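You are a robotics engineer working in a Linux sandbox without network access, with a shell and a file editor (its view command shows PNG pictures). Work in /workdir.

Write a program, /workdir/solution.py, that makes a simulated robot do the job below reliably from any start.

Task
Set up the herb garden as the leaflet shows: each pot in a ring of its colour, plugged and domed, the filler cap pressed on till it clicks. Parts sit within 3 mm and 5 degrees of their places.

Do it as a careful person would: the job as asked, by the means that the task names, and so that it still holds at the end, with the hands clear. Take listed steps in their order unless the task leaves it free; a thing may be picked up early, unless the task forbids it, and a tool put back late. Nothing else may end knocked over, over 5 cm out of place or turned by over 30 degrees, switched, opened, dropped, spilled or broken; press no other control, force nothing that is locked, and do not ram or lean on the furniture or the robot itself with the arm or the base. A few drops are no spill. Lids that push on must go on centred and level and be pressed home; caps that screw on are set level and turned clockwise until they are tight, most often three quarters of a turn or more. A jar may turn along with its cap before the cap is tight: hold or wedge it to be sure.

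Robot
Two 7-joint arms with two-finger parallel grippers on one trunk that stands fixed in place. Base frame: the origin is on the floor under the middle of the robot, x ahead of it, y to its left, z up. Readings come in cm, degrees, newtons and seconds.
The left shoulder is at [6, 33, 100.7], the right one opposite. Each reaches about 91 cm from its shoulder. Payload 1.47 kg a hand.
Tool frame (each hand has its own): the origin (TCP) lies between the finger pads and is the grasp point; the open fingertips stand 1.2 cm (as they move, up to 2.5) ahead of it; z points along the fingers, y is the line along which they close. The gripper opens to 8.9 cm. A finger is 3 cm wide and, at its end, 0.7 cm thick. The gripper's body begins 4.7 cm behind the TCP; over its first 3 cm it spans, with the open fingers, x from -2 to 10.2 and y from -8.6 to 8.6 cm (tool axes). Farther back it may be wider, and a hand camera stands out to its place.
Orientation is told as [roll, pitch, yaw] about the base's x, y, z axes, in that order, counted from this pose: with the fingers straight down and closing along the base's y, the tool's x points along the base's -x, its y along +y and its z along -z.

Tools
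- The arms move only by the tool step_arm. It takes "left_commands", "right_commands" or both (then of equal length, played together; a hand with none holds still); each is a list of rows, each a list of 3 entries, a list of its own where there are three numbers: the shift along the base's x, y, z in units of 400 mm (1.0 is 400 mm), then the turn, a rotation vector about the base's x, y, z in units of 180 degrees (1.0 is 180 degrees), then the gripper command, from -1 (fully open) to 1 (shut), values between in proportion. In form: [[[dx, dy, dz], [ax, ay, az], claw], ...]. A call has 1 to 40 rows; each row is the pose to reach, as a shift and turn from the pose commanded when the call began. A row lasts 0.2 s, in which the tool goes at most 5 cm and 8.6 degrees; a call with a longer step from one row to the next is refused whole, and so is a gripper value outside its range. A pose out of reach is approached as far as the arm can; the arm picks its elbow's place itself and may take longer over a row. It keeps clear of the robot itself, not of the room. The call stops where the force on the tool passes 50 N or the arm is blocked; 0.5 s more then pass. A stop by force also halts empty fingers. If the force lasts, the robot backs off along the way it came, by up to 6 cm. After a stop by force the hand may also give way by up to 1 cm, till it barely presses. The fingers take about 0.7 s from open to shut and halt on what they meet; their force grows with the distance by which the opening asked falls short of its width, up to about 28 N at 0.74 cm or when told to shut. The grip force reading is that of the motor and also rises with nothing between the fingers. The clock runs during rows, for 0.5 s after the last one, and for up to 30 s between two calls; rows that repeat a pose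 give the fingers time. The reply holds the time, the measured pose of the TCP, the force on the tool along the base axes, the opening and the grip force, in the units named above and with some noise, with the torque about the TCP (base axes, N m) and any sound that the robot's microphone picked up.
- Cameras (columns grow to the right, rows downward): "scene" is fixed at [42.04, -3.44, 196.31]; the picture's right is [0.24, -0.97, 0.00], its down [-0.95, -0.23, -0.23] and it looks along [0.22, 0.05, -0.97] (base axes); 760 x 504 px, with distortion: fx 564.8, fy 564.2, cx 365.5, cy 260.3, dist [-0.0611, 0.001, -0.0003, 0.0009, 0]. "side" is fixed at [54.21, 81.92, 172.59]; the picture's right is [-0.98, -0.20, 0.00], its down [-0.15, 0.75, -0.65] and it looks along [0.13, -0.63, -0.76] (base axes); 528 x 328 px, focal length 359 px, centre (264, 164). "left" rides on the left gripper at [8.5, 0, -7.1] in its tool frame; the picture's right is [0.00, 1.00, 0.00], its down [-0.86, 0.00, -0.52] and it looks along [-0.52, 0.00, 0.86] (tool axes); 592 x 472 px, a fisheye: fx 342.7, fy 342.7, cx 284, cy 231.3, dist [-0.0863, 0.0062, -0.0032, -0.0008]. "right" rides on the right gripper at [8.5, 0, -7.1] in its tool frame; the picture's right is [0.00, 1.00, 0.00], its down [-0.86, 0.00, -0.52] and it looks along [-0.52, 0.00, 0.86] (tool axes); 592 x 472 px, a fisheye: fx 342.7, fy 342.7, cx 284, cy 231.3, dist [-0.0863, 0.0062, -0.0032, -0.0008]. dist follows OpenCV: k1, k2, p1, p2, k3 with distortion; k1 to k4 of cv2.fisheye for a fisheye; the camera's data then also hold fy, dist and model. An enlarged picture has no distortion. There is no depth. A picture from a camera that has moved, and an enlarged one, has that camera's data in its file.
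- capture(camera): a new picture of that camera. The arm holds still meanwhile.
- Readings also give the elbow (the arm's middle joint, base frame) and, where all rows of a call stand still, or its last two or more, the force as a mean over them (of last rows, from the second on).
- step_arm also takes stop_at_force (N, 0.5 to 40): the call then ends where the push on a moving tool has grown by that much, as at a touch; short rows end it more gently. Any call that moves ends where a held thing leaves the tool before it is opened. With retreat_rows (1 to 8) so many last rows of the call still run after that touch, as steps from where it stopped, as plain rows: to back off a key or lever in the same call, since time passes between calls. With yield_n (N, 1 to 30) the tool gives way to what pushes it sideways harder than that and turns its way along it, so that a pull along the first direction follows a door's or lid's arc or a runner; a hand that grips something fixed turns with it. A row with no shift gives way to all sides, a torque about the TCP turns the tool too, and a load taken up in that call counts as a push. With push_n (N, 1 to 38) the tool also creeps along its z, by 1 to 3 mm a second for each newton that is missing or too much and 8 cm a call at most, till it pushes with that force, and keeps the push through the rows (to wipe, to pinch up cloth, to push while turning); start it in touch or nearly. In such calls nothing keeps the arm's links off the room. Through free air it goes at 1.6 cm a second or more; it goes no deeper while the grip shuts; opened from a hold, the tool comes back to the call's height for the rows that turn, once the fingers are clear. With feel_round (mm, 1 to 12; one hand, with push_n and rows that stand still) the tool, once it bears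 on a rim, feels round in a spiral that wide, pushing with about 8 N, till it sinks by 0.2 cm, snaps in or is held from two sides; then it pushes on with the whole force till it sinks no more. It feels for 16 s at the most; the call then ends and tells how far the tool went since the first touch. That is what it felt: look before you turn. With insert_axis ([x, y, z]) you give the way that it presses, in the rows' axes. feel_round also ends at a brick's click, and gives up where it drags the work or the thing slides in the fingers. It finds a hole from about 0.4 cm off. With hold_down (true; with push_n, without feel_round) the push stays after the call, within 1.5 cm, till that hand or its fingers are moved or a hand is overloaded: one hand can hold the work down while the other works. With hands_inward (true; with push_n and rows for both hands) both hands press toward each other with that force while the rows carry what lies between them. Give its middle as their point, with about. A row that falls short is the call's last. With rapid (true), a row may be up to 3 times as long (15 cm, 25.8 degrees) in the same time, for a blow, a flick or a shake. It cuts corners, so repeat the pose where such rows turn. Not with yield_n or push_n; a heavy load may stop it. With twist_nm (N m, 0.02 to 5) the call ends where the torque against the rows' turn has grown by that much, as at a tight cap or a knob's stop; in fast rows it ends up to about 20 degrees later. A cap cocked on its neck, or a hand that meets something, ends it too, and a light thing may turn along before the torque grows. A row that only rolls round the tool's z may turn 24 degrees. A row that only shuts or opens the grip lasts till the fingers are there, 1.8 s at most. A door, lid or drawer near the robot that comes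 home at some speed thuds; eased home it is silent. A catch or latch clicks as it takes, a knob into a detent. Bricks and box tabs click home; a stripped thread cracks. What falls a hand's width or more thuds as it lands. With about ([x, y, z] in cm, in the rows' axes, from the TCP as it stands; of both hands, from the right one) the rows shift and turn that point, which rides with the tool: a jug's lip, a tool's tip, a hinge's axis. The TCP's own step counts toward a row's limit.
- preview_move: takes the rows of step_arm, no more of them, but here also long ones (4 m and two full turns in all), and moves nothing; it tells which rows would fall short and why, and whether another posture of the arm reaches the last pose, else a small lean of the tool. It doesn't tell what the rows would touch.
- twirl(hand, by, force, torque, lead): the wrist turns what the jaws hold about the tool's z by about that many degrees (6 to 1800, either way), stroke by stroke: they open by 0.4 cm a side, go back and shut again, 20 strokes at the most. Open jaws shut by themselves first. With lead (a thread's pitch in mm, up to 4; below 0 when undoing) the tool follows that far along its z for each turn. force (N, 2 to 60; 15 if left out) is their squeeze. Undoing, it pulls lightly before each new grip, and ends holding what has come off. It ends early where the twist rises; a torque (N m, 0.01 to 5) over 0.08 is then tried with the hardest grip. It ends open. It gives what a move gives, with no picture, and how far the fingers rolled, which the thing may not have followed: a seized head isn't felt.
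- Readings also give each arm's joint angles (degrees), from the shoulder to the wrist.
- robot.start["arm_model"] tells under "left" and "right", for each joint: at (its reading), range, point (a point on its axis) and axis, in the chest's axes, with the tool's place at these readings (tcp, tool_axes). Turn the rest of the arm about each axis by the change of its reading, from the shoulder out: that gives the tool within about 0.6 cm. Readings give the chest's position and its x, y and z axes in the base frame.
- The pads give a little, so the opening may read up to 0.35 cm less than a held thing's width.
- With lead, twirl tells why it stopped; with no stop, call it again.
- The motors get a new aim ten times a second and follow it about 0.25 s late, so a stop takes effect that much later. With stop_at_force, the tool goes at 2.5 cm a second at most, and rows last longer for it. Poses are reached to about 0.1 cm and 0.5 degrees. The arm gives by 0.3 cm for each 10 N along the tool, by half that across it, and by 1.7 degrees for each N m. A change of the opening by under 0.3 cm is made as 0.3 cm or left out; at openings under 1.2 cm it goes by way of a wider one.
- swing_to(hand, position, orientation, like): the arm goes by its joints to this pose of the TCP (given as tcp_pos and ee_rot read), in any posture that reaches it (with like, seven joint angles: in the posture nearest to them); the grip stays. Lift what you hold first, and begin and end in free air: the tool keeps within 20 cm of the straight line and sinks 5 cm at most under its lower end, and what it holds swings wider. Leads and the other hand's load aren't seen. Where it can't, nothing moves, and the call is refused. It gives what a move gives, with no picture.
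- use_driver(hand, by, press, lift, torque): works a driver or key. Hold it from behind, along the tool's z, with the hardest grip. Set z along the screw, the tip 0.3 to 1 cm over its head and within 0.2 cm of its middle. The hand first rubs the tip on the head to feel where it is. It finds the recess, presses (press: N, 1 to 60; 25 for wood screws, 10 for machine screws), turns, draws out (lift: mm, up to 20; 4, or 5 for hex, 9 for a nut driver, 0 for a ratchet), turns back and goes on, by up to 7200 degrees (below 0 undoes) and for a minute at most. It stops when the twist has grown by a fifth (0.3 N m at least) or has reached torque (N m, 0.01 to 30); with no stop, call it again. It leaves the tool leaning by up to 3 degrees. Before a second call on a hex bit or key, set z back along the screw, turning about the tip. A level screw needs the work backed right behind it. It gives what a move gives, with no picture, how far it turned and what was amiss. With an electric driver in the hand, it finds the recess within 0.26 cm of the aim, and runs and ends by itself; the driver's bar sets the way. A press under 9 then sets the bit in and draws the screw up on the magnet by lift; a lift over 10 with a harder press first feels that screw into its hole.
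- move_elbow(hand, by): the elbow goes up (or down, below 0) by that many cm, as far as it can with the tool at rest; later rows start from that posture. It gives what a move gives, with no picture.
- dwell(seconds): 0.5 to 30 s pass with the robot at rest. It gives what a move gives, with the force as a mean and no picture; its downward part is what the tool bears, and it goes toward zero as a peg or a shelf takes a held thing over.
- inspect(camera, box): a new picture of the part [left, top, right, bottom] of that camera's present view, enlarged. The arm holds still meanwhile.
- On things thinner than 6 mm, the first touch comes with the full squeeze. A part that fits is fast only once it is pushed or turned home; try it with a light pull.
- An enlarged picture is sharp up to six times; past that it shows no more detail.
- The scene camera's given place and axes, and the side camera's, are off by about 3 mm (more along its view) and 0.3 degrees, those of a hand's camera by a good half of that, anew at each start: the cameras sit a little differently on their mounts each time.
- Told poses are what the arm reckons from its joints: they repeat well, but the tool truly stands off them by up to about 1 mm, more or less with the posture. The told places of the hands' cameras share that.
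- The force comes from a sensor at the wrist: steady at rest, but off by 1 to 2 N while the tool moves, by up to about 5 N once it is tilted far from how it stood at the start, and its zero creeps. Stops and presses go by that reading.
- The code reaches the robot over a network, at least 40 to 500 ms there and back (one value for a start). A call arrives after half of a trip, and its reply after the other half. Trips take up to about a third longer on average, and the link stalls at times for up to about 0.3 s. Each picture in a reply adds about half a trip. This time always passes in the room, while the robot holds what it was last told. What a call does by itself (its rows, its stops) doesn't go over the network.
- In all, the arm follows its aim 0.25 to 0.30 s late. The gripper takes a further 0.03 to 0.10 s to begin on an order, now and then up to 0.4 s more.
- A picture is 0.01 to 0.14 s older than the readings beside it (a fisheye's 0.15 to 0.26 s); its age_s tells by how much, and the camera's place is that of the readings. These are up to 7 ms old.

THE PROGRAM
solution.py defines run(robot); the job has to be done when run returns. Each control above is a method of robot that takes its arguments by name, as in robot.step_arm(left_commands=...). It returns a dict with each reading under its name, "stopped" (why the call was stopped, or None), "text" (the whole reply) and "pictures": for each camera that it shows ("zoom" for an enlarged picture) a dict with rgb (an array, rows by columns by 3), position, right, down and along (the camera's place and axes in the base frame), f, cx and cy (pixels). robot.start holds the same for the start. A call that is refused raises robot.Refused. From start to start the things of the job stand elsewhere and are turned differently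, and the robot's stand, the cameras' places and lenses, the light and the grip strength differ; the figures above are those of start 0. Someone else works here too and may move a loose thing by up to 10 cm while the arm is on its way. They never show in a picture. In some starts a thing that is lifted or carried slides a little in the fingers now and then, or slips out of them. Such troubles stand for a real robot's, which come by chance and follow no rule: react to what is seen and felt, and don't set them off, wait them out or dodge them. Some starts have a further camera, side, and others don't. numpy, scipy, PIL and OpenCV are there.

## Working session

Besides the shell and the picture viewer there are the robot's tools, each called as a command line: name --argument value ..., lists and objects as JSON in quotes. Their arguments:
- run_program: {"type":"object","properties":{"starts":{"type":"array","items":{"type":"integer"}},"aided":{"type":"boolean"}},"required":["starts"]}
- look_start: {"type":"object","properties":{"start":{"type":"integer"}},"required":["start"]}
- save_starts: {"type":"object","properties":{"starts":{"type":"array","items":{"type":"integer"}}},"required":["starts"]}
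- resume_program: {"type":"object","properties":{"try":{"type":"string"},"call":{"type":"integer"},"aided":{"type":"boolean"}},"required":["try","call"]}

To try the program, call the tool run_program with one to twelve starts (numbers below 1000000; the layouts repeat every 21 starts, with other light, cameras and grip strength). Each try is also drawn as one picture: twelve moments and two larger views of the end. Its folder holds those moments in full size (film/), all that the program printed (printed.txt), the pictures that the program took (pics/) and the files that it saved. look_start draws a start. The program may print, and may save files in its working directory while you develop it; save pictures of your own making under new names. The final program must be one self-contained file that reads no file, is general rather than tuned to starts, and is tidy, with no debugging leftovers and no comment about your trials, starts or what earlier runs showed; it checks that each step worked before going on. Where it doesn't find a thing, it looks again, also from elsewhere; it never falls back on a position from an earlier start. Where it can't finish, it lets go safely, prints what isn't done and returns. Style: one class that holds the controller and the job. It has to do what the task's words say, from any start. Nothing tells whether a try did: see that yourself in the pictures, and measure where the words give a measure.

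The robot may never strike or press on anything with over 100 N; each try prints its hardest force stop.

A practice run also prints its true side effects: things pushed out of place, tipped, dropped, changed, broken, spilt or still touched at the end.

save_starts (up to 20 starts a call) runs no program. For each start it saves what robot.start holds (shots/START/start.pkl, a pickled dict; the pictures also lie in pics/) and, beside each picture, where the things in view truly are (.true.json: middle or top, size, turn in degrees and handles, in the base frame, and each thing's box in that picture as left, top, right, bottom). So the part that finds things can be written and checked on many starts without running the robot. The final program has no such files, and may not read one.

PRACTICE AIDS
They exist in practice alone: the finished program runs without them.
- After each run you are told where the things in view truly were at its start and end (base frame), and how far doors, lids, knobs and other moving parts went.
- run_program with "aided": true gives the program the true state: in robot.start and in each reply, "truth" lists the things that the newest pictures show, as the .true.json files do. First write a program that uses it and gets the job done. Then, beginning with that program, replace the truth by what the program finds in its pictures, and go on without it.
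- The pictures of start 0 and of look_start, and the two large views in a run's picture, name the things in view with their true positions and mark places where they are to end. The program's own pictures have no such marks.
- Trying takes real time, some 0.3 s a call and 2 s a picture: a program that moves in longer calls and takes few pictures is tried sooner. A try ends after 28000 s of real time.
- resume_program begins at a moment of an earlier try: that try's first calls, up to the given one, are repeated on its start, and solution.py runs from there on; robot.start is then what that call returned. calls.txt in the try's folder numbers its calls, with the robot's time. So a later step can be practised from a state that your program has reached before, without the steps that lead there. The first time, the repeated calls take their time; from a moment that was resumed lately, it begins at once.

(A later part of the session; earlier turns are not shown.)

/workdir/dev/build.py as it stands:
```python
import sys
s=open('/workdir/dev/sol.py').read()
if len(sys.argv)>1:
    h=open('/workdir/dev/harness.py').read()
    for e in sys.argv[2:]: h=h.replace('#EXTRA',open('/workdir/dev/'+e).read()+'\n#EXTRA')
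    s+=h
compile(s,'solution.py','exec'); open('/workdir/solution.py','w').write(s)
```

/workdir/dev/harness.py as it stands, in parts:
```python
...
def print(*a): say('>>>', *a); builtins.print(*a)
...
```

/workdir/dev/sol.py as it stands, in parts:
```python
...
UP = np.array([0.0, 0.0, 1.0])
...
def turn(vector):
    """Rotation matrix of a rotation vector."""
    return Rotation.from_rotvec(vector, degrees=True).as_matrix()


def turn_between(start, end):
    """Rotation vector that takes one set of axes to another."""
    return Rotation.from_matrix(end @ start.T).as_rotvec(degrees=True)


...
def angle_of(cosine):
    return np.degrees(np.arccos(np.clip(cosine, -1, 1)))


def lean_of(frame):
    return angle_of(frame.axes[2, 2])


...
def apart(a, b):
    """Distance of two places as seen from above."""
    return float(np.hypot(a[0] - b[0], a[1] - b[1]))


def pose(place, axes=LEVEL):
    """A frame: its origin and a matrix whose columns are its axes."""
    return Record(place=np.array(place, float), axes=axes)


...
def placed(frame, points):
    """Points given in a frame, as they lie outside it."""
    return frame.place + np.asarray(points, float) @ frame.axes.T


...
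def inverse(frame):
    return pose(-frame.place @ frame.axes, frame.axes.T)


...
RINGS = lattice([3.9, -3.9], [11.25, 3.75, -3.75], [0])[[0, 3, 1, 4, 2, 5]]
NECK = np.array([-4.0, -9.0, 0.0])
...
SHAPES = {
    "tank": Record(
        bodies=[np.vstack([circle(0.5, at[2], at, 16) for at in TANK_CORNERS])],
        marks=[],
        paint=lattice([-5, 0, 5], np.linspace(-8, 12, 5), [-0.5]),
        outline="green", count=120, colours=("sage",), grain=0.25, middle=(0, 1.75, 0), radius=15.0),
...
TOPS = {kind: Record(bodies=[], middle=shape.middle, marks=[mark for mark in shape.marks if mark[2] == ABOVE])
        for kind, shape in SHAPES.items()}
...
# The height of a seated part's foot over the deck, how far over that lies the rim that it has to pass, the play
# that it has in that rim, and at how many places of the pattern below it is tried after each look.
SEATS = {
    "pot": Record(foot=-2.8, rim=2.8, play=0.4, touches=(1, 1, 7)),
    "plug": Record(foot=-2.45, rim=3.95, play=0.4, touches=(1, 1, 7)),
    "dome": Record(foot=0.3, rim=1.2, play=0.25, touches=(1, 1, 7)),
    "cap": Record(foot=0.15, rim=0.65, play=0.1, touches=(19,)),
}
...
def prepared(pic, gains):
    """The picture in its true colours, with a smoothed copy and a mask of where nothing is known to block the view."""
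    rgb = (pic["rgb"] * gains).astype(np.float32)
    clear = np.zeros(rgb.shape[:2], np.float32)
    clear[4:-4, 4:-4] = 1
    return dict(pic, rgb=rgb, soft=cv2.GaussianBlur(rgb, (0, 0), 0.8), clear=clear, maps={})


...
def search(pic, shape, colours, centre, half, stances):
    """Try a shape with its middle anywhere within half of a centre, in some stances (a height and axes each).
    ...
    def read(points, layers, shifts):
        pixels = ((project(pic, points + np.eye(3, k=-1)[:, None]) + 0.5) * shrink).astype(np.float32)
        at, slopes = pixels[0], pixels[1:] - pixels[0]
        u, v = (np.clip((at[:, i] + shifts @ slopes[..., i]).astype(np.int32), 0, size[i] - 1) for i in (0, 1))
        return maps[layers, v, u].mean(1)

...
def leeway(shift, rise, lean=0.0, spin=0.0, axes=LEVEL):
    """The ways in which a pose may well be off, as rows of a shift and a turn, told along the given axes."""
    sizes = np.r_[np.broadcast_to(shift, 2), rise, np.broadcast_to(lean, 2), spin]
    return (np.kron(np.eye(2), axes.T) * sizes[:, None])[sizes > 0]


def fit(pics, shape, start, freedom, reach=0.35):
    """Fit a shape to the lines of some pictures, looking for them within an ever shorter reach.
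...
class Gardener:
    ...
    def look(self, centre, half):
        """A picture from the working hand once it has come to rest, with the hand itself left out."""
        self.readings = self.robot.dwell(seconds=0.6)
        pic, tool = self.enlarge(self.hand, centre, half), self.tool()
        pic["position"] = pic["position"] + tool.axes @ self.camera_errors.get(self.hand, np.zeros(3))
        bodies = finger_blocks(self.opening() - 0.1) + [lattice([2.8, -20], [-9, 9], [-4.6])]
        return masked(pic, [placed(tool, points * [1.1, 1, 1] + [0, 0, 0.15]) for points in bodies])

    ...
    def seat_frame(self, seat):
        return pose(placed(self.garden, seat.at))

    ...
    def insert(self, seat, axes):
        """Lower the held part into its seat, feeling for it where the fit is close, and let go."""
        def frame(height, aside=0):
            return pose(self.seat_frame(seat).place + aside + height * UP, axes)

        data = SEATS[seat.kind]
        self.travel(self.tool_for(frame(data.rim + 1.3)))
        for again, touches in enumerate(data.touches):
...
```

```bash
cd /workdir && cat > dev/off2.py <<'EOF'
import sys,glob,re,numpy as np,collections
V=lambda s:[float(x) for x in s.split(',')]
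A=collections.defaultdict(list)
for d in sorted(sum((glob.glob(f'/workdir/runs/{r}_start*') for r in sys.argv[1:]),[])):
    held=None;kind=None;hand=None
    for l in open(d+'/log.txt'):
        m=re.match(r'== choose \S+ (\w+) (\w+)',l)
        if m: kind,hand=m.groups()
        m=re.match(r'\s+fit (\w+)<(\w+)\S* (\w+) m (\S+) n \S+ moved \[(.*?)\] \[(.*?)\]( err \[(.*?)\] dz (\S+))?',l)
        if m and float(m[4])>.45:
            key=(m[1]+'<'+m[2],m[3]) if m[2]=='review' or m[1]=='measure' else (m[1]+'<'+m[2],m[3],hand)
            A[key].append(V(m[5])+(V(m[8])+[float(m[9])] if m[7] else [np.nan]*3))
        m=re.match(r'== identify \S+ (tank|deck|garden) m (\S+).* err \[(.*?)\] dz (\S+)',l)
        if m: A[('identify',m[1])].append([0,0,0]+V(m[3])+[float(m[4])])
import warnings; warnings.simplefilter('ignore')
for k in sorted(A):
    a=np.array(A[k])
    if len(a)>5: print(f"{' '.join(map(str,k)):36}{len(a):4} moved",a[:,:3].mean(0).round(2),a[:,:2].std(0).round(2),'max %.2f'%np.hypot(a[:,0],a[:,1]).max(),' err',np.nanmedian(a[:,3:],0).round(2),np.nanstd(a[:,3:5],0).round(2))
EOF
python3 dev/off2.py 018 019
```

```text
calibrate<park None None              24 moved [-0.03 -0.07 -0.03] [0.1 0.1] max 0.29  err [nan nan nan] [nan nan]
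identify deck                         24 moved [0. 0. 0.] [0. 0.] max 0.00  err [ 0.02 -0.    0.01] [0.09 0.08]
identify garden                       54 moved [0. 0. 0.] [0. 0.] max 0.00  err [ 0.02 -0.02  0.06] [0.08 0.09]
identify tank                         12 moved [0. 0. 0.] [0. 0.] max 0.00  err [ 0.01 -0.02  0.2 ] [0.09 0.09]
measure<fill cap                      12 moved [-0.  0. -0.] [0. 0.] max 0.01  err [nan nan nan] [nan nan]
measure<fill dome                     73 moved [-0.  0. -0.] [0.01 0.01] max 0.02  err [ 0.   -0.03  0.04] [0.04 0.11]
measure<fill plug                     73 moved [ 0.01 -0.   -0.01] [0.01 0.01] max 0.03  err [ 0.    0.01 -0.06] [0.04 0.08]
measure<fill pot                      75 moved [-0.  0. -0.] [0.01 0.01] max 0.05  err [ 0. -0. -0.] [0.08 0.07]
refit_garden<insert garden left      201 moved [ 0. -0.  0.] [0.05 0.05] max 0.20  err [ 0.05 -0.02  0.05] [0.05 0.08]
refit_garden<insert garden right      27 moved [-0.04  0.03  0.  ] [0.13 0.15] max 0.39  err [0.   0.01 0.06] [0.11 0.09]
refit_hold<insert cap right            9 moved [ 0.01  0.02 -0.04] [0.01 0.04] max 0.09  err [nan nan nan] [nan nan]
refit_hold<insert dome left           53 moved [ 0.   -0.   -0.05] [0.04 0.01] max 0.13  err [ 0.01  0.   -0.01] [0.05 0.08]
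refit_hold<insert dome right           8 moved [ 0.03  0.01 -0.03] [0.05 0.03] max 0.12  err [-0.03 -0.02 -0.03] [0.02 0.08]
refit_hold<insert plug left           72 moved [ 0.03 -0.01 -0.09] [0.03 0.01] max 0.19  err [ 0.01 -0.   -0.16] [0.05 0.08]
refit_hold<insert pot left            72 moved [-0.03  0.01 -0.1 ] [0.05 0.01] max 0.18  err [-0.02  0.02 -0.09] [0.04 0.08]
refit_hold<seat_deck deck left        12 moved [ 0.02 -0.01 -0.02] [0.05 0.03] max 0.11  err [0.11 0.03 0.8 ] [0.04 0.09]
sits<fill cap right                   12 moved [-0.01  0.03 -0.04] [0.07 0.03] max 0.17  err [nan nan nan] [nan nan]
sits<fill dome left                   57 moved [ 0.05 -0.02 -0.01] [0.06 0.05] max 0.16  err [ 0.01 -0.02  0.03] [0.05 0.08]
sits<fill dome right                  15 moved [ 0.06  0.03 -0.01] [0.06 0.09] max 0.17  err [ 0.01 -0.08  0.03] [0.03 0.06]
sits<fill plug left                   72 moved [ 0.05 -0.01  0.02] [0.06 0.05] max 0.18  err [ 0.03 -0.01  0.01] [0.05 0.08]
sits<fill pot left                    72 moved [ 0.06 -0.02  0.01] [0.03 0.04] max 0.16  err [ 0.02 -0.    0.05] [0.05 0.09]
sits<review dome                     155 moved [ 0.06  0.01 -0.06] [0.05 0.06] max 0.19  err [ 0.01 -0.02  0.05] [0.09 0.08]
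sits<review plug                      73 moved [ 0.06 -0.   -0.03] [0.05 0.06] max 0.19  err [ 0.02 -0.   -0.03] [0.09 0.1 ]
sits<review pot                       85 moved [ 0.06 -0.01 -0.09] [0.03 0.04] max 0.13  err [ 0.01  0.01 -0.05] [0.1  0.09]
```

```bash
cd /workdir && cat > dev/off3.py <<'EOF'
import sys,glob,json; sys.path.insert(0,'/workdir/dev')
from sol import *
END={20:(76.2,3),297:(76.1,12.9),298:(81.1,12.9),299:(76.1,12.8),300:(81.2,8),301:(76.2,8),302:(83.1,8.1),303:(76.2,12.9),304:(86.2,13),307:(76.2,18),310:(76.1,7.9),313:(81.2,8)}
def load(f):
    j=json.load(open(f)); j={k:(np.array(v) if isinstance(v,list) else v) for k,v in j.items()}
    j['rgb']=cv2.imread(f[:-4]+'png')[...,::-1]; return prepared(j,1)
print(list(json.load(open('runs/026_start303/pics/650_zoom.json'))))
for d in sorted(glob.glob('runs/025_*'))+sorted(glob.glob('runs/026_*')):
    s=int(d.split('start')[1]); g0=pose([END[s][0],END[s][1]-1.75,81]); mid=placed(g0,[0,1.75,0])
    F=[]
    for f in sorted(glob.glob(d+'/pics/*_zoom.json')):
        j=json.load(open(f)); v=mid-np.array(j['position'])
        if 33<np.linalg.norm(v)<45 and angle_of(v@np.array(j['along'])/np.linalg.norm(v))<6: F.append(f)
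    best={}
    for a,b in zip(F,F[1:]):
        if int(b.split('/')[-1][:3])-int(a.split('/')[-1][:3])>5: continue
        pics=[load(a),load(b)]; g=fit(pics,SHAPES['garden'],g0,leeway(.5,.3,0,1),.5); g=pose(g.place,g.axes)
        t=fit(pics,SHAPES['tank'],g,leeway(.3,0,0,.5),.35)
        for kind in SEATS:
            at=[NECK] if kind=='cap' else RINGS
            r=[fit(pics,TOPS[kind],pose(placed(g,p+SEATS[kind].foot*UP)),leeway(.3,.3)) for p in at]
            m=min(x.match for x in r)
            if m>.55 and t.match>.5 and (m>best.get(kind,(0,))[0] or kind in('dome','cap')):
                best[kind]=(m,max(apart(x.place,placed(t,p)) for x,p in zip(r,at)),[lean_of(x) for x in r])
    print(s,' '.join(f'{k} {v[1]*10:.1f} mm (m {v[0]:.2f})' for k,v in best.items()),flush=True)
EOF
python3 dev/off3.py
```

```text
['position', 'right', 'down', 'along', 'f', 'cx', 'cy', 'age_s']
20 
297 
298 
299 
300 
301 
302 
303 
304 
307 
310 
313 
```

```bash
cd /workdir && ls runs/026_start303/pics | tail -8; cat runs/026_start303/pics/650_zoom.json; echo; cat runs/026_start303/pics/647_zoom.json
```

```text
629_zoom.json
629_zoom.png
635_zoom.json
635_zoom.png
647_zoom.json
647_zoom.png
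650_zoom.json
650_zoom.png
{"position": [77.1, 12.73, 116.98], "right": [-0.2728, -0.9621, 0.0013], "down": [-0.9619, 0.2728, 0.0186], "along": [-0.0183, 0.0038, -0.9998], "f": 605.1, "cx": 298.2, "cy": 296.6, "age_s": 0.243}
{"position": [69.43, 14.87, 116.97], "right": [-0.2726, -0.9621, 0.0016], "down": [-0.962, 0.2725, 0.0188], "along": [-0.0185, 0.0036, -0.9998], "f": 522.3, "cx": 299.4, "cy": 415.8, "age_s": 0.217}
```

```bash
cd /workdir && sed -i 's/np.linalg.norm(v))<6/np.linalg.norm(v))<17/' dev/off3.py && python3 dev/off3.py
```

```text
['position', 'right', 'down', 'along', 'f', 'cx', 'cy', 'age_s']
20 pot 2.1 mm (m 0.91) plug 2.6 mm (m 0.80) dome 1.4 mm (m 0.92) cap 0.4 mm (m 1.00)
297 pot 1.9 mm (m 0.87) plug 2.2 mm (m 0.76) dome 2.3 mm (m 0.92) cap 0.3 mm (m 1.00)
298 pot 1.9 mm (m 0.86) plug 2.2 mm (m 0.65) dome 2.7 mm (m 0.90) cap 0.9 mm (m 1.00)
299 pot 2.1 mm (m 0.88) plug 2.2 mm (m 0.81) dome 2.5 mm (m 0.92) cap 0.9 mm (m 0.98)
300 pot 2.2 mm (m 0.90) plug 2.8 mm (m 0.78) dome 2.4 mm (m 0.96) cap 1.0 mm (m 1.00)
301 pot 1.7 mm (m 0.90) plug 2.3 mm (m 0.82) dome 2.1 mm (m 0.96) cap 1.1 mm (m 1.00)
302 pot 2.0 mm (m 0.86) plug 2.5 mm (m 0.76) dome 1.5 mm (m 0.90) cap 0.5 mm (m 1.00)
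303 pot 1.8 mm (m 0.88) plug 1.5 mm (m 0.79) dome 2.9 mm (m 0.85) cap 1.3 mm (m 0.73)
304 pot 1.6 mm (m 0.86) plug 1.7 mm (m 0.81) dome 1.0 mm (m 0.88) cap 0.7 mm (m 1.00)
307 pot 2.2 mm (m 0.86) plug 2.8 mm (m 0.69) dome 1.2 mm (m 0.92) cap 0.4 mm (m 0.94)
310 pot 2.2 mm (m 0.89) plug 2.0 mm (m 0.88) dome 2.0 mm (m 1.00) cap 0.4 mm (m 1.00)
313 pot 2.3 mm (m 0.86) plug 2.1 mm (m 0.80) dome 1.1 mm (m 0.88) cap 0.4 mm (m 0.81)
```

```bash
cd /workdir && python3 - <<'EOF'
s=open('dev/off3.py').read()
s=s.replace("print(list(json.load(open('runs/026_start303/pics/650_zoom.json'))))","ALL={}")
s=s.replace("sorted(glob.glob('runs/025_*'))+sorted(glob.glob('runs/026_*'))","sorted(sum((glob.glob(f'runs/{r}_start*') for r in sys.argv[1:]),[]))")
s=s.replace("g0=pose([END[s][0],END[s][1]-1.75,81])","g0=guess(d)")
s=s.replace("def load(f):",'''def guess(d):
    pic=load(sorted(glob.glob(d+'/pics/*_zoom.json'))[-1]); c=pic['position']+pic['along']*36; c[2]=81
    return search(pic,SHAPES['garden'],['pale'],c,4,[(81,turn(y*UP)) for y in (-3,0,3)])[0]
def load(f):''')
s=s.replace("[lean_of(x) for x in r])","[placed(inverse(t),x.place)[:2]-p[:2] for x,p in zip(r,at)],[placed(inverse(g),x.place)[:2]-p[:2] for x,p in zip(r,at)],[*(placed(inverse(t),placed(g,[0,1.75,0]))[:2]-[0,1.75]),turn_between(t.axes,g.axes)[2]])")
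s=s.replace("    print(s,","    for k,v in best.items(): ALL.setdefault(k,[]).append(v)\n    print(s,np.round(best['dome'][4],2),")
s+='''for k,V in ALL.items():
    a=np.vstack([v[2] for v in V]); b=np.vstack([v[3] for v in V])
    print(k,'to tank',a.mean(0).round(2),a.std(0).round(2),'max %.2f'%np.linalg.norm(a,axis=1).max(),'to garden',b.mean(0).round(2),b.std(0).round(2),'max %.2f'%np.linalg.norm(b,axis=1).max(),'garden in tank',np.mean([v[4] for v in V],0).round(2),np.std([v[4] for v in V],0).round(2))
'''
open('dev/off3.py','w').write(s)
EOF
python3 dev/off3.py 025 026 | cut -c1-150
```

```text
20 [ 0.03 -0.01 -0.16] pot 2.1 mm (m 0.91) plug 2.6 mm (m 0.80) dome 1.4 mm (m 0.94) cap 0.4 mm (m 1.00)
297 [ 0.01 -0.06 -0.12] pot 1.9 mm (m 0.87) plug 2.2 mm (m 0.76) dome 2.3 mm (m 0.92) cap 0.3 mm (m 1.00)
298 [ 0.09 -0.02 -0.07] pot 1.9 mm (m 0.86) plug 2.2 mm (m 0.65) dome 2.7 mm (m 0.90) cap 0.9 mm (m 1.00)
299 [ 0.07  0.01 -0.11] pot 2.1 mm (m 0.88) plug 2.2 mm (m 0.81) dome 2.5 mm (m 0.92) cap 0.9 mm (m 0.98)
300 [ 0.07 -0.06 -0.04] pot 2.2 mm (m 0.90) plug 2.8 mm (m 0.78) dome 2.4 mm (m 0.96) cap 1.0 mm (m 1.00)
301 [ 0.07  0.01 -0.08] pot 1.7 mm (m 0.89) plug 2.3 mm (m 0.82) dome 2.1 mm (m 0.96) cap 1.1 mm (m 1.00)
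302 [-0.02 -0.08 -0.03] pot 2.0 mm (m 0.86) plug 2.5 mm (m 0.76) dome 1.5 mm (m 0.90) cap 0.5 mm (m 1.00)
303 [ 0.1   0.02 -0.07] pot 1.8 mm (m 0.88) plug 1.5 mm (m 0.79) dome 2.9 mm (m 0.85) cap 1.3 mm (m 0.73)
304 [-0.04 -0.09 -0.12] pot 1.6 mm (m 0.86) plug 1.7 mm (m 0.81) dome 1.0 mm (m 0.88) cap 0.7 mm (m 1.00)
307 [ 0.01 -0.   -0.19] pot 2.2 mm (m 0.86) plug 2.8 mm (m 0.69) dome 1.2 mm (m 0.92) cap 0.4 mm (m 0.92)
310 [ 0.02 -0.06 -0.16] pot 2.2 mm (m 0.89) plug 2.0 mm (m 0.88) dome 2.0 mm (m 1.00) cap 0.4 mm (m 1.00)
313 [ 0.01 -0.01 -0.25] pot 2.3 mm (m 0.86) plug 2.1 mm (m 0.81) dome 1.1 mm (m 0.88) cap 0.4 mm (m 0.81)
pot to tank [0.15 0.01] [0.03 0.08] max 0.23 to garden [ 0.07 -0.01] [0.03 0.05] max 0.13 garden in tank [ 0.08  0.01 -0.01] [0.01 0.06 0.02]
plug to tank [0.14 0.01] [0.05 0.09] max 0.28 to garden [ 0.06 -0.01] [0.05 0.06] max 0.19 garden in tank [ 0.08  0.02 -0.01] [0.01 0.06 0.02]
dome to tank [ 0.09 -0.03] [0.08 0.07] max 0.29 to garden [ 0.06 -0.  ] [0.05 0.06] max 0.18 garden in tank [ 0.03 -0.03 -0.12] [0.04 0.04 0.06]
cap to tank [0.03 0.01] [0.06 0.04] max 0.13 to garden [0.02 0.03] [0.01 0.02] max 0.06 garden in tank [ 0.03 -0.03 -0.12] [0.04 0.04 0.06]
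```

```bash
cd /workdir && cp dev/sol.py dev/sol_v5.py && python3 - <<'EOF'
s=open('dev/sol.py').read()
def rep(a,b,n=1):
    global s
    assert s.count(a)==n,(a,s.count(a))
    s=s.replace(a,b)
rep('''# that it has in that rim, and at how many places of the pattern below it is tried after each look.
''','''# that it has in that rim, how far it is aimed short along the slanted fingers so that it ends in the middle, and
# at how many places of the pattern below it is tried after each look.
''')
rep("play=0.4, touches","play=0.4, short=0.09, touches",2)
rep("play=0.25, touches","play=0.25, short=0.09, touches")
rep("play=0.1, touches","play=0.1, short=0.0, touches")
rep('''            return pose(self.seat_frame(seat).place + aside + height * UP, axes)

        data = SEATS[seat.kind]
''','''            return pose(self.seat_frame(seat).place + aside - data.short * ahead + height * UP, axes)

        data = SEATS[seat.kind]
        ahead = (axes @ inverse(self.load.hold).axes)[:, 2] * [1, 1, 0]
''')
open('dev/sol.py','w').write(s)
EOF
awk 'length>120' dev/sol.py; python3 dev/build.py; diff dev/sol_v5.py solution.py | grep -c '^>'; md5sum solution.py
```

```text
8
1717773f35e2d1829b52362870356e3b  solution.py
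```

run_program --starts '[315,316,317,326,327,329]'

```text
start 315: the program ran to its end; ended at 922 s after 568 calls; force stops 0; side effects: none; picture: runs/027_start315/film.png
truly, at the start (base frame, cm): herb garden tank middle [81.2, 8.0, 78.7], turned -90.0 degrees; pot deck middle [83.2, 38.0, 79.3], turned -90.0 degrees; green net pot middle [63.0, 47.0, 78.5], turned -90.0 degrees; peat plug middle [65.2, 17.9, 78.9], turned -85.0 degrees; grow dome middle [63.1, -11.6, 78.7], turned -88.0 degrees; yellow net pot middle [62.9, 28.0, 78.5], turned 0.0 degrees; peat plug middle [60.8, 13.5, 78.9], turned -85.0 degrees; grow dome middle [70.7, -16.7, 78.7], turned -88.0 degrees; purple net pot middle [70.2, 38.0, 78.5], turned -90.0 degrees; peat plug middle [65.9, 10.0, 78.9], turned -85.0 degrees; grow dome middle [63.5, -22.4, 78.7], turned -88.0 degrees; purple net pot middle [70.2, 47.0, 78.5], turned -90.0 degrees; peat plug middle [61.4, 5.6, 78.9], turned -85.0 degrees; grow dome middle [71.1, -27.5, 78.7], turned -88.0 degrees; green net pot middle [70.2, 29.0, 78.5], turned -90.0 degrees; peat plug middle [66.5, 2.0, 78.9], turned -85.0 degrees
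truly, at the end (base frame, cm): herb garden tank middle [81.2, 8.0, 78.7], turned -90.0 degrees; pot deck middle [81.2, 8.0, 82.1], turned -90.0 degrees; green net pot middle [85.2, 17.5, 80.3], turned -111.0 degrees; peat plug middle [85.2, 17.4, 81.1], turned -85.0 degrees; grow dome middle [85.2, 17.4, 83.6], turned -57.0 degrees; yellow net pot middle [77.3, 2.4, 80.3], turned 0.0 degrees; peat plug middle [77.3, 17.5, 81.1], turned -76.0 degrees; grow dome middle [77.4, 17.5, 83.6], turned -38.0 degrees; purple net pot middle [85.2, 2.4, 80.3], turned -110.0 degrees; peat plug middle [85.2, 9.9, 81.1], turned -86.0 degrees; grow dome middle [85.1, 9.9, 83.6], turned -47.0 degrees; purple net pot middle [77.4, 17.5, 80.3], turned -112.0 degrees; peat plug middle [77.4, 9.9, 81.1], turned -75.0 degrees; grow dome middle [77.4, 10.0, 83.6], turned -57.0 degrees; green net pot middle [77.4, 10.0, 80.3], turned -110.0 degrees; peat plug middle [85.1, 2.4, 81.1], turned -75.0 degrees
The herb garden is set up.

start 316: the program ran to its end; ended at 906 s after 564 calls; force stops 0; side effects: none; picture: runs/027_start316/film.png
truly, at the start (base frame, cm): herb garden tank middle [76.2, 8.0, 78.7], turned -90.0 degrees; pot deck middle [77.2, 37.8, 79.3], turned -91.0 degrees; green net pot middle [57.1, 47.1, 78.5], turned -91.0 degrees; peat plug middle [62.1, 18.5, 78.9], turned -90.0 degrees; grow dome middle [59.0, -11.7, 78.7], turned -90.0 degrees; yellow net pot middle [56.9, 29.1, 78.5], turned -91.0 degrees; peat plug middle [56.5, 12.8, 78.9], turned 171.0 degrees; grow dome middle [66.5, -17.0, 78.7], turned -90.0 degrees; purple net pot middle [64.2, 38.0, 78.5], turned -91.0 degrees; peat plug middle [62.1, 10.5, 78.9], turned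 -90.0 degrees; grow dome middle [59.3, -19.0, 78.7], turned 104.0 degrees; purple net pot middle [64.3, 47.0, 78.5], turned -91.0 degrees; peat plug middle [57.3, 6.5, 78.9], turned -90.0 degrees; grow dome middle [66.5, -27.8, 78.7], turned -90.0 degrees; green net pot middle [64.1, 29.0, 78.5], turned -91.0 degrees; peat plug middle [62.1, 2.5, 78.9], turned -90.0 degrees
truly, at the end (base frame, cm): herb garden tank middle [76.1, 8.0, 78.7], turned -90.0 degrees; pot deck middle [76.1, 7.9, 82.1], turned -90.0 degrees; green net pot middle [80.1, 17.5, 80.3], turned -119.0 degrees; peat plug middle [80.2, 17.5, 81.1], turned -88.0 degrees; grow dome middle [80.1, 17.5, 83.6], turned -59.0 degrees; yellow net pot middle [72.2, 2.4, 80.3], turned -91.0 degrees; peat plug middle [72.3, 17.5, 81.1], turned -176.0 degrees; grow dome middle [72.4, 17.5, 83.6], turned -59.0 degrees; purple net pot middle [80.0, 2.5, 80.3], turned -121.0 degrees; peat plug middle [80.1, 10.0, 81.1], turned -93.0 degrees; grow dome middle [80.2, 10.0, 83.6], turned 124.0 degrees; purple net pot middle [72.4, 17.5, 80.3], turned -111.0 degrees; peat plug middle [72.1, 10.0, 81.1], turned -80.0 degrees; grow dome middle [72.2, 10.0, 83.6], turned -30.0 degrees; green net pot middle [72.2, 10.0, 80.3], turned -111.0 degrees; peat plug middle [80.0, 2.5, 81.1], turned -81.0 degrees
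The herb garden is set up.

start 317: the program ran to its end; ended at 913 s after 559 calls; force stops 0; side effects: none; picture: runs/027_start317/film.png
truly, at the start (base frame, cm): herb garden tank middle [76.4, 18.2, 78.7], turned -91.0 degrees; pot deck middle [78.2, 48.0, 79.3], turned -90.0 degrees; green net pot middle [58.0, 57.0, 78.5], turned -90.0 degrees; peat plug middle [62.1, 28.5, 78.9], turned -90.0 degrees; grow dome middle [62.1, -2.5, 78.7], turned -101.0 degrees; yellow net pot middle [58.0, 39.0, 78.5], turned -90.0 degrees; peat plug middle [57.3, 24.5, 78.9], turned -90.0 degrees; grow dome middle [68.4, -9.1, 78.7], turned -101.0 degrees; purple net pot middle [65.2, 48.0, 78.5], turned -90.0 degrees; peat plug middle [62.1, 20.5, 78.9], turned -90.0 degrees; grow dome middle [60.2, -13.1, 78.7], turned -101.0 degrees; purple net pot middle [65.2, 57.0, 78.5], turned -90.0 degrees; peat plug middle [56.1, 13.6, 78.9], turned -110.0 degrees; grow dome middle [66.2, -18.5, 78.7], turned -18.0 degrees; green net pot middle [65.2, 39.0, 78.5], turned -90.0 degrees; peat plug middle [62.1, 12.5, 78.9], turned -90.0 degrees
truly, at the end (base frame, cm): herb garden tank middle [76.3, 18.2, 78.7], turned -91.0 degrees; pot deck middle [76.4, 18.2, 82.1], turned -91.0 degrees; green net pot middle [80.5, 27.7, 80.3], turned -109.0 degrees; peat plug middle [80.5, 27.7, 81.1], turned -90.0 degrees; grow dome middle [80.4, 27.8, 83.6], turned -71.0 degrees; yellow net pot middle [72.5, 12.8, 80.3], turned -101.0 degrees; peat plug middle [72.7, 27.9, 81.1], turned -77.0 degrees; grow dome middle [72.7, 27.8, 83.6], turned -49.0 degrees; purple net pot middle [80.3, 12.7, 80.3], turned -121.0 degrees; peat plug middle [80.4, 20.3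, 81.1], turned -88.0 degrees; grow dome middle [80.4, 20.3, 83.6], turned -71.0 degrees; purple net pot middle [72.7, 27.8, 80.3], turned -109.0 degrees; peat plug middle [72.5, 20.4, 81.1], turned -69.0 degrees; grow dome middle [72.5, 20.4, 83.6], turned 12.0 degrees; green net pot middle [72.5, 20.4, 80.3], turned -108.0 degrees; peat plug middle [80.3, 12.7, 81.1], turned -93.0 degrees
The herb garden is set up.

start 326: the program ran to its end; ended at 753 s after 591 calls; force stops 0; side effects: none; picture: runs/027_start326/film.png
truly, at the start (base frame, cm): herb garden tank middle [76.2, 18.0, 78.7], turned -90.0 degrees; pot deck middle [78.2, 48.0, 79.3], turned -90.0 degrees; green net pot middle [56.9, 55.5, 78.5], turned 74.0 degrees; peat plug middle [62.1, 28.5, 78.9], turned -90.0 degrees; grow dome middle [61.7, -2.0, 78.7], turned -94.0 degrees; yellow net pot middle [58.0, 39.0, 78.5], turned -90.0 degrees; peat plug middle [57.3, 24.5, 78.9], turned -90.0 degrees; grow dome middle [67.9, -11.2, 78.7], turned 156.0 degrees; purple net pot middle [65.2, 48.0, 78.5], turned -90.0 degrees; peat plug middle [62.2, 22.1, 78.9], turned 11.0 degrees; grow dome middle [59.8, -16.2, 78.7], turned -19.0 degrees; purple net pot middle [65.2, 57.0, 78.5], turned -90.0 degrees; peat plug middle [57.3, 16.5, 78.9], turned -90.0 degrees; grow dome middle [67.9, -18.7, 78.7], turned -94.0 degrees; green net pot middle [65.2, 39.0, 78.5], turned -90.0 degrees; peat plug middle [62.1, 12.5, 78.9], turned -90.0 degrees
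truly, at the end (base frame, cm): herb garden tank middle [76.2, 17.9, 78.7], turned -90.0 degrees; pot deck middle [76.2, 17.9, 82.1], turned -90.0 degrees; green net pot middle [80.2, 27.4, 80.3], turned 55.0 degrees; peat plug middle [80.2, 27.4, 81.1], turned -90.0 degrees; grow dome middle [80.2, 27.4, 83.6], turned -35.0 degrees; yellow net pot middle [72.4, 12.4, 80.3], turned -101.0 degrees; peat plug middle [72.3, 27.4, 81.1], turned -78.0 degrees; grow dome middle [80.2, 19.9, 83.6], turned -164.0 degrees; purple net pot middle [80.2, 12.4, 80.3], turned -120.0 degrees; peat plug middle [80.2, 20.0, 81.1], turned 8.0 degrees; grow dome middle [72.4, 20.0, 83.6], turned 11.0 degrees; purple net pot middle [72.4, 27.4, 80.3], turned -108.0 degrees; peat plug middle [72.4, 20.0, 81.1], turned -82.0 degrees; grow dome middle [80.2, 12.4, 83.6], turned -74.0 degrees; green net pot middle [72.4, 19.9, 80.3], turned -110.0 degrees; peat plug middle [80.3, 12.4, 81.1], turned -92.0 degrees
Looking again: the fingers missed the pot.
The herb garden is set up.

start 327: the program ran to its end; ended at 745 s after 574 calls; force stops 0; side effects: none; picture: runs/027_start327/film.png
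truly, at the start (base frame, cm): herb garden tank middle [81.2, 13.0, 78.7], turned -90.0 degrees; pot deck middle [83.2, 43.0, 79.3], turned -90.0 degrees; green net pot middle [63.0, 52.0, 78.5], turned -90.0 degrees; peat plug middle [65.8, 23.2, 78.9], turned -85.0 degrees; grow dome middle [66.2, -6.5, 78.7], turned -91.0 degrees; yellow net pot middle [63.0, 34.0, 78.5], turned -90.0 degrees; peat plug middle [61.3, 18.8, 78.9], turned -85.0 degrees; grow dome middle [72.8, -14.7, 78.7], turned -85.0 degrees; purple net pot middle [70.2, 43.0, 78.5], turned -90.0 degrees; peat plug middle [66.5, 15.3, 78.9], turned -85.0 degrees; grow dome middle [66.0, -17.3, 78.7], turned -91.0 degrees; purple net pot middle [70.2, 52.0, 78.5], turned -90.0 degrees; peat plug middle [62.0, 10.9, 78.9], turned -85.0 degrees; grow dome middle [72.7, -25.5, 78.7], turned 93.0 degrees; green net pot middle [70.2, 34.0, 78.5], turned -90.0 degrees; peat plug middle [67.1, 7.3, 78.9], turned -85.0 degrees
truly, at the end (base frame, cm): herb garden tank middle [81.2, 13.0, 78.7], turned -90.0 degrees; pot deck middle [81.2, 12.9, 82.1], turned -90.0 degrees; green net pot middle [85.2, 22.4, 80.3], turned -120.0 degrees; peat plug middle [85.1, 22.4, 81.1], turned -85.0 degrees; grow dome middle [85.2, 22.4, 83.6], turned -72.0 degrees; yellow net pot middle [77.4, 7.4, 80.3], turned -90.0 degrees; peat plug middle [77.4, 22.5, 81.1], turned -85.0 degrees; grow dome middle [77.3, 22.6, 83.6], turned -85.0 degrees; purple net pot middle [85.1, 7.3, 80.3], turned -121.0 degrees; peat plug middle [85.1, 14.9, 81.1], turned -76.0 degrees; grow dome middle [85.2, 14.9, 83.6], turned -62.0 degrees; purple net pot middle [77.4, 22.5, 80.3], turned -119.0 degrees; peat plug middle [77.3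, 15.0, 81.1], turned -77.0 degrees; grow dome middle [77.4, 15.0, 83.6], turned 113.0 degrees; green net pot middle [77.4, 15.0, 80.3], turned -100.0 degrees; peat plug middle [85.0, 7.5, 81.1], turned -88.0 degrees
The herb garden is set up.

start 329: the program ran to its end; ended at 665 s after 564 calls; force stops 0; side effects: none; picture: runs/027_start329/film.png
truly, at the start (base frame, cm): herb garden tank middle [76.2, 18.0, 78.7], turned -90.0 degrees; pot deck middle [78.2, 48.0, 79.3], turned -90.0 degrees; green net pot middle [58.0, 57.0, 78.5], turned -90.0 degrees; peat plug middle [62.1, 28.5, 78.9], turned -90.0 degrees; grow dome middle [61.1, -2.9, 78.7], turned -7.0 degrees; yellow net pot middle [58.0, 39.0, 78.5], turned -90.0 degrees; peat plug middle [57.3, 24.5, 78.9], turned -90.0 degrees; grow dome middle [67.9, -7.5, 78.7], turned -94.0 degrees; purple net pot middle [65.2, 48.0, 78.5], turned -90.0 degrees; peat plug middle [62.1, 20.5, 78.9], turned -90.0 degrees; grow dome middle [59.7, -10.2, 78.7], turned -68.0 degrees; purple net pot middle [65.2, 57.0, 78.5], turned -90.0 degrees; peat plug middle [57.3, 16.5, 78.9], turned -90.0 degrees; grow dome middle [67.1, -18.3, 78.7], turned -94.0 degrees; green net pot middle [65.6, 37.1, 78.5], turned -177.0 degrees; peat plug middle [62.1, 12.5, 78.9], turned -90.0 degrees
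truly, at the end (base frame, cm): herb garden tank middle [76.2, 18.0, 78.7], turned -90.0 degrees; pot deck middle [76.2, 18.0, 82.1], turned -90.0 degrees; green net pot middle [80.2, 27.4, 80.3], turned -110.0 degrees; peat plug middle [80.2, 27.5, 81.1], turned -90.0 degrees; grow dome middle [80.3, 27.5, 83.6], turned 44.0 degrees; yellow net pot middle [72.3, 12.5, 80.3], turned -102.0 degrees; peat plug middle [72.4, 27.5, 81.1], turned -78.0 degrees; grow dome middle [72.4, 27.5, 83.6], turned -45.0 degrees; purple net pot middle [80.1, 12.5, 80.3], turned -120.0 degrees; peat plug middle [80.3, 19.9, 81.1], turned -88.0 degrees; grow dome middle [80.1, 20.0, 83.6], turned -38.0 degrees; purple net pot middle [72.4, 27.5, 80.3], turned -105.0 degrees; peat plug middle [72.3, 20.0, 81.1], turned -83.0 degrees; grow dome middle [72.4, 20.0, 83.6], turned -54.0 degrees; green net pot middle [72.4, 19.9, 80.3], turned 172.0 degrees; peat plug middle [80.1, 12.5, 81.1], turned -94.0 degrees
The herb garden is set up.
```

```bash
cd /workdir && md5sum solution.py && python3 dev/off3.py 027 | cut -c1-150
```

```text
1717773f35e2d1829b52362870356e3b  solution.py
315 [ 0.04  0.01 -0.12] pot 0.9 mm (m 0.83) plug 1.2 mm (m 0.79) dome 1.6 mm (m 0.88) cap 0.6 mm (m 0.96)
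316 [ 0.01 -0.05 -0.24] pot 1.9 mm (m 0.88) plug 2.2 mm (m 0.85) dome 1.8 mm (m 1.00) cap 0.2 mm (m 1.00)
317 [ 0.09  0.03 -0.01] pot 2.2 mm (m 0.88) plug 2.5 mm (m 0.82) dome 2.4 mm (m 0.88) cap 1.4 mm (m 1.00)
326 [ 0.08  0.06 -0.06] pot 2.1 mm (m 0.88) plug 2.2 mm (m 0.81) dome 2.3 mm (m 0.90) cap 1.2 mm (m 0.92)
327 [ 0.01 -0.07 -0.21] pot 1.7 mm (m 0.89) plug 1.2 mm (m 0.68) dome 1.9 mm (m 0.90) cap 0.3 mm (m 1.00)
329 [ 0.   -0.02 -0.17] pot 1.7 mm (m 0.85) plug 2.9 mm (m 0.78) dome 1.9 mm (m 0.92) cap 0.2 mm (m 1.00)
pot to tank [0.12 0.05] [0.05 0.05] max 0.22 to garden [ 0.05 -0.  ] [0.03 0.04] max 0.11 garden in tank [ 0.08  0.05 -0.01] [0.02 0.02 0.02]
plug to tank [0.13 0.07] [0.06 0.06] max 0.29 to garden [0.05 0.  ] [0.06 0.06] max 0.19 garden in tank [ 0.08  0.06 -0.01] [0.02 0.02 0.02]
dome to tank [0.1  0.02] [0.07 0.08] max 0.24 to garden [0.05 0.03] [0.06 0.05] max 0.17 garden in tank [ 0.04 -0.01 -0.13] [0.04 0.04 0.08]
cap to tank [0.04 0.03] [0.06 0.03] max 0.14 to garden [0.02 0.02] [0.01 0.02] max 0.05 garden in tank [ 0.04 -0.01 -0.13] [0.04 0.04 0.08]
```

```bash
cd /workdir && cp dev/sol.py dev/sol_v6_short.py && cp dev/sol_v5.py dev/sol.py && python3 dev/build.py && md5sum solution.py && cmp solution.py runs/026_start313/solution.py
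```

```text
de2e9ea55beee08cf6eebab6787f6691  solution.py
```

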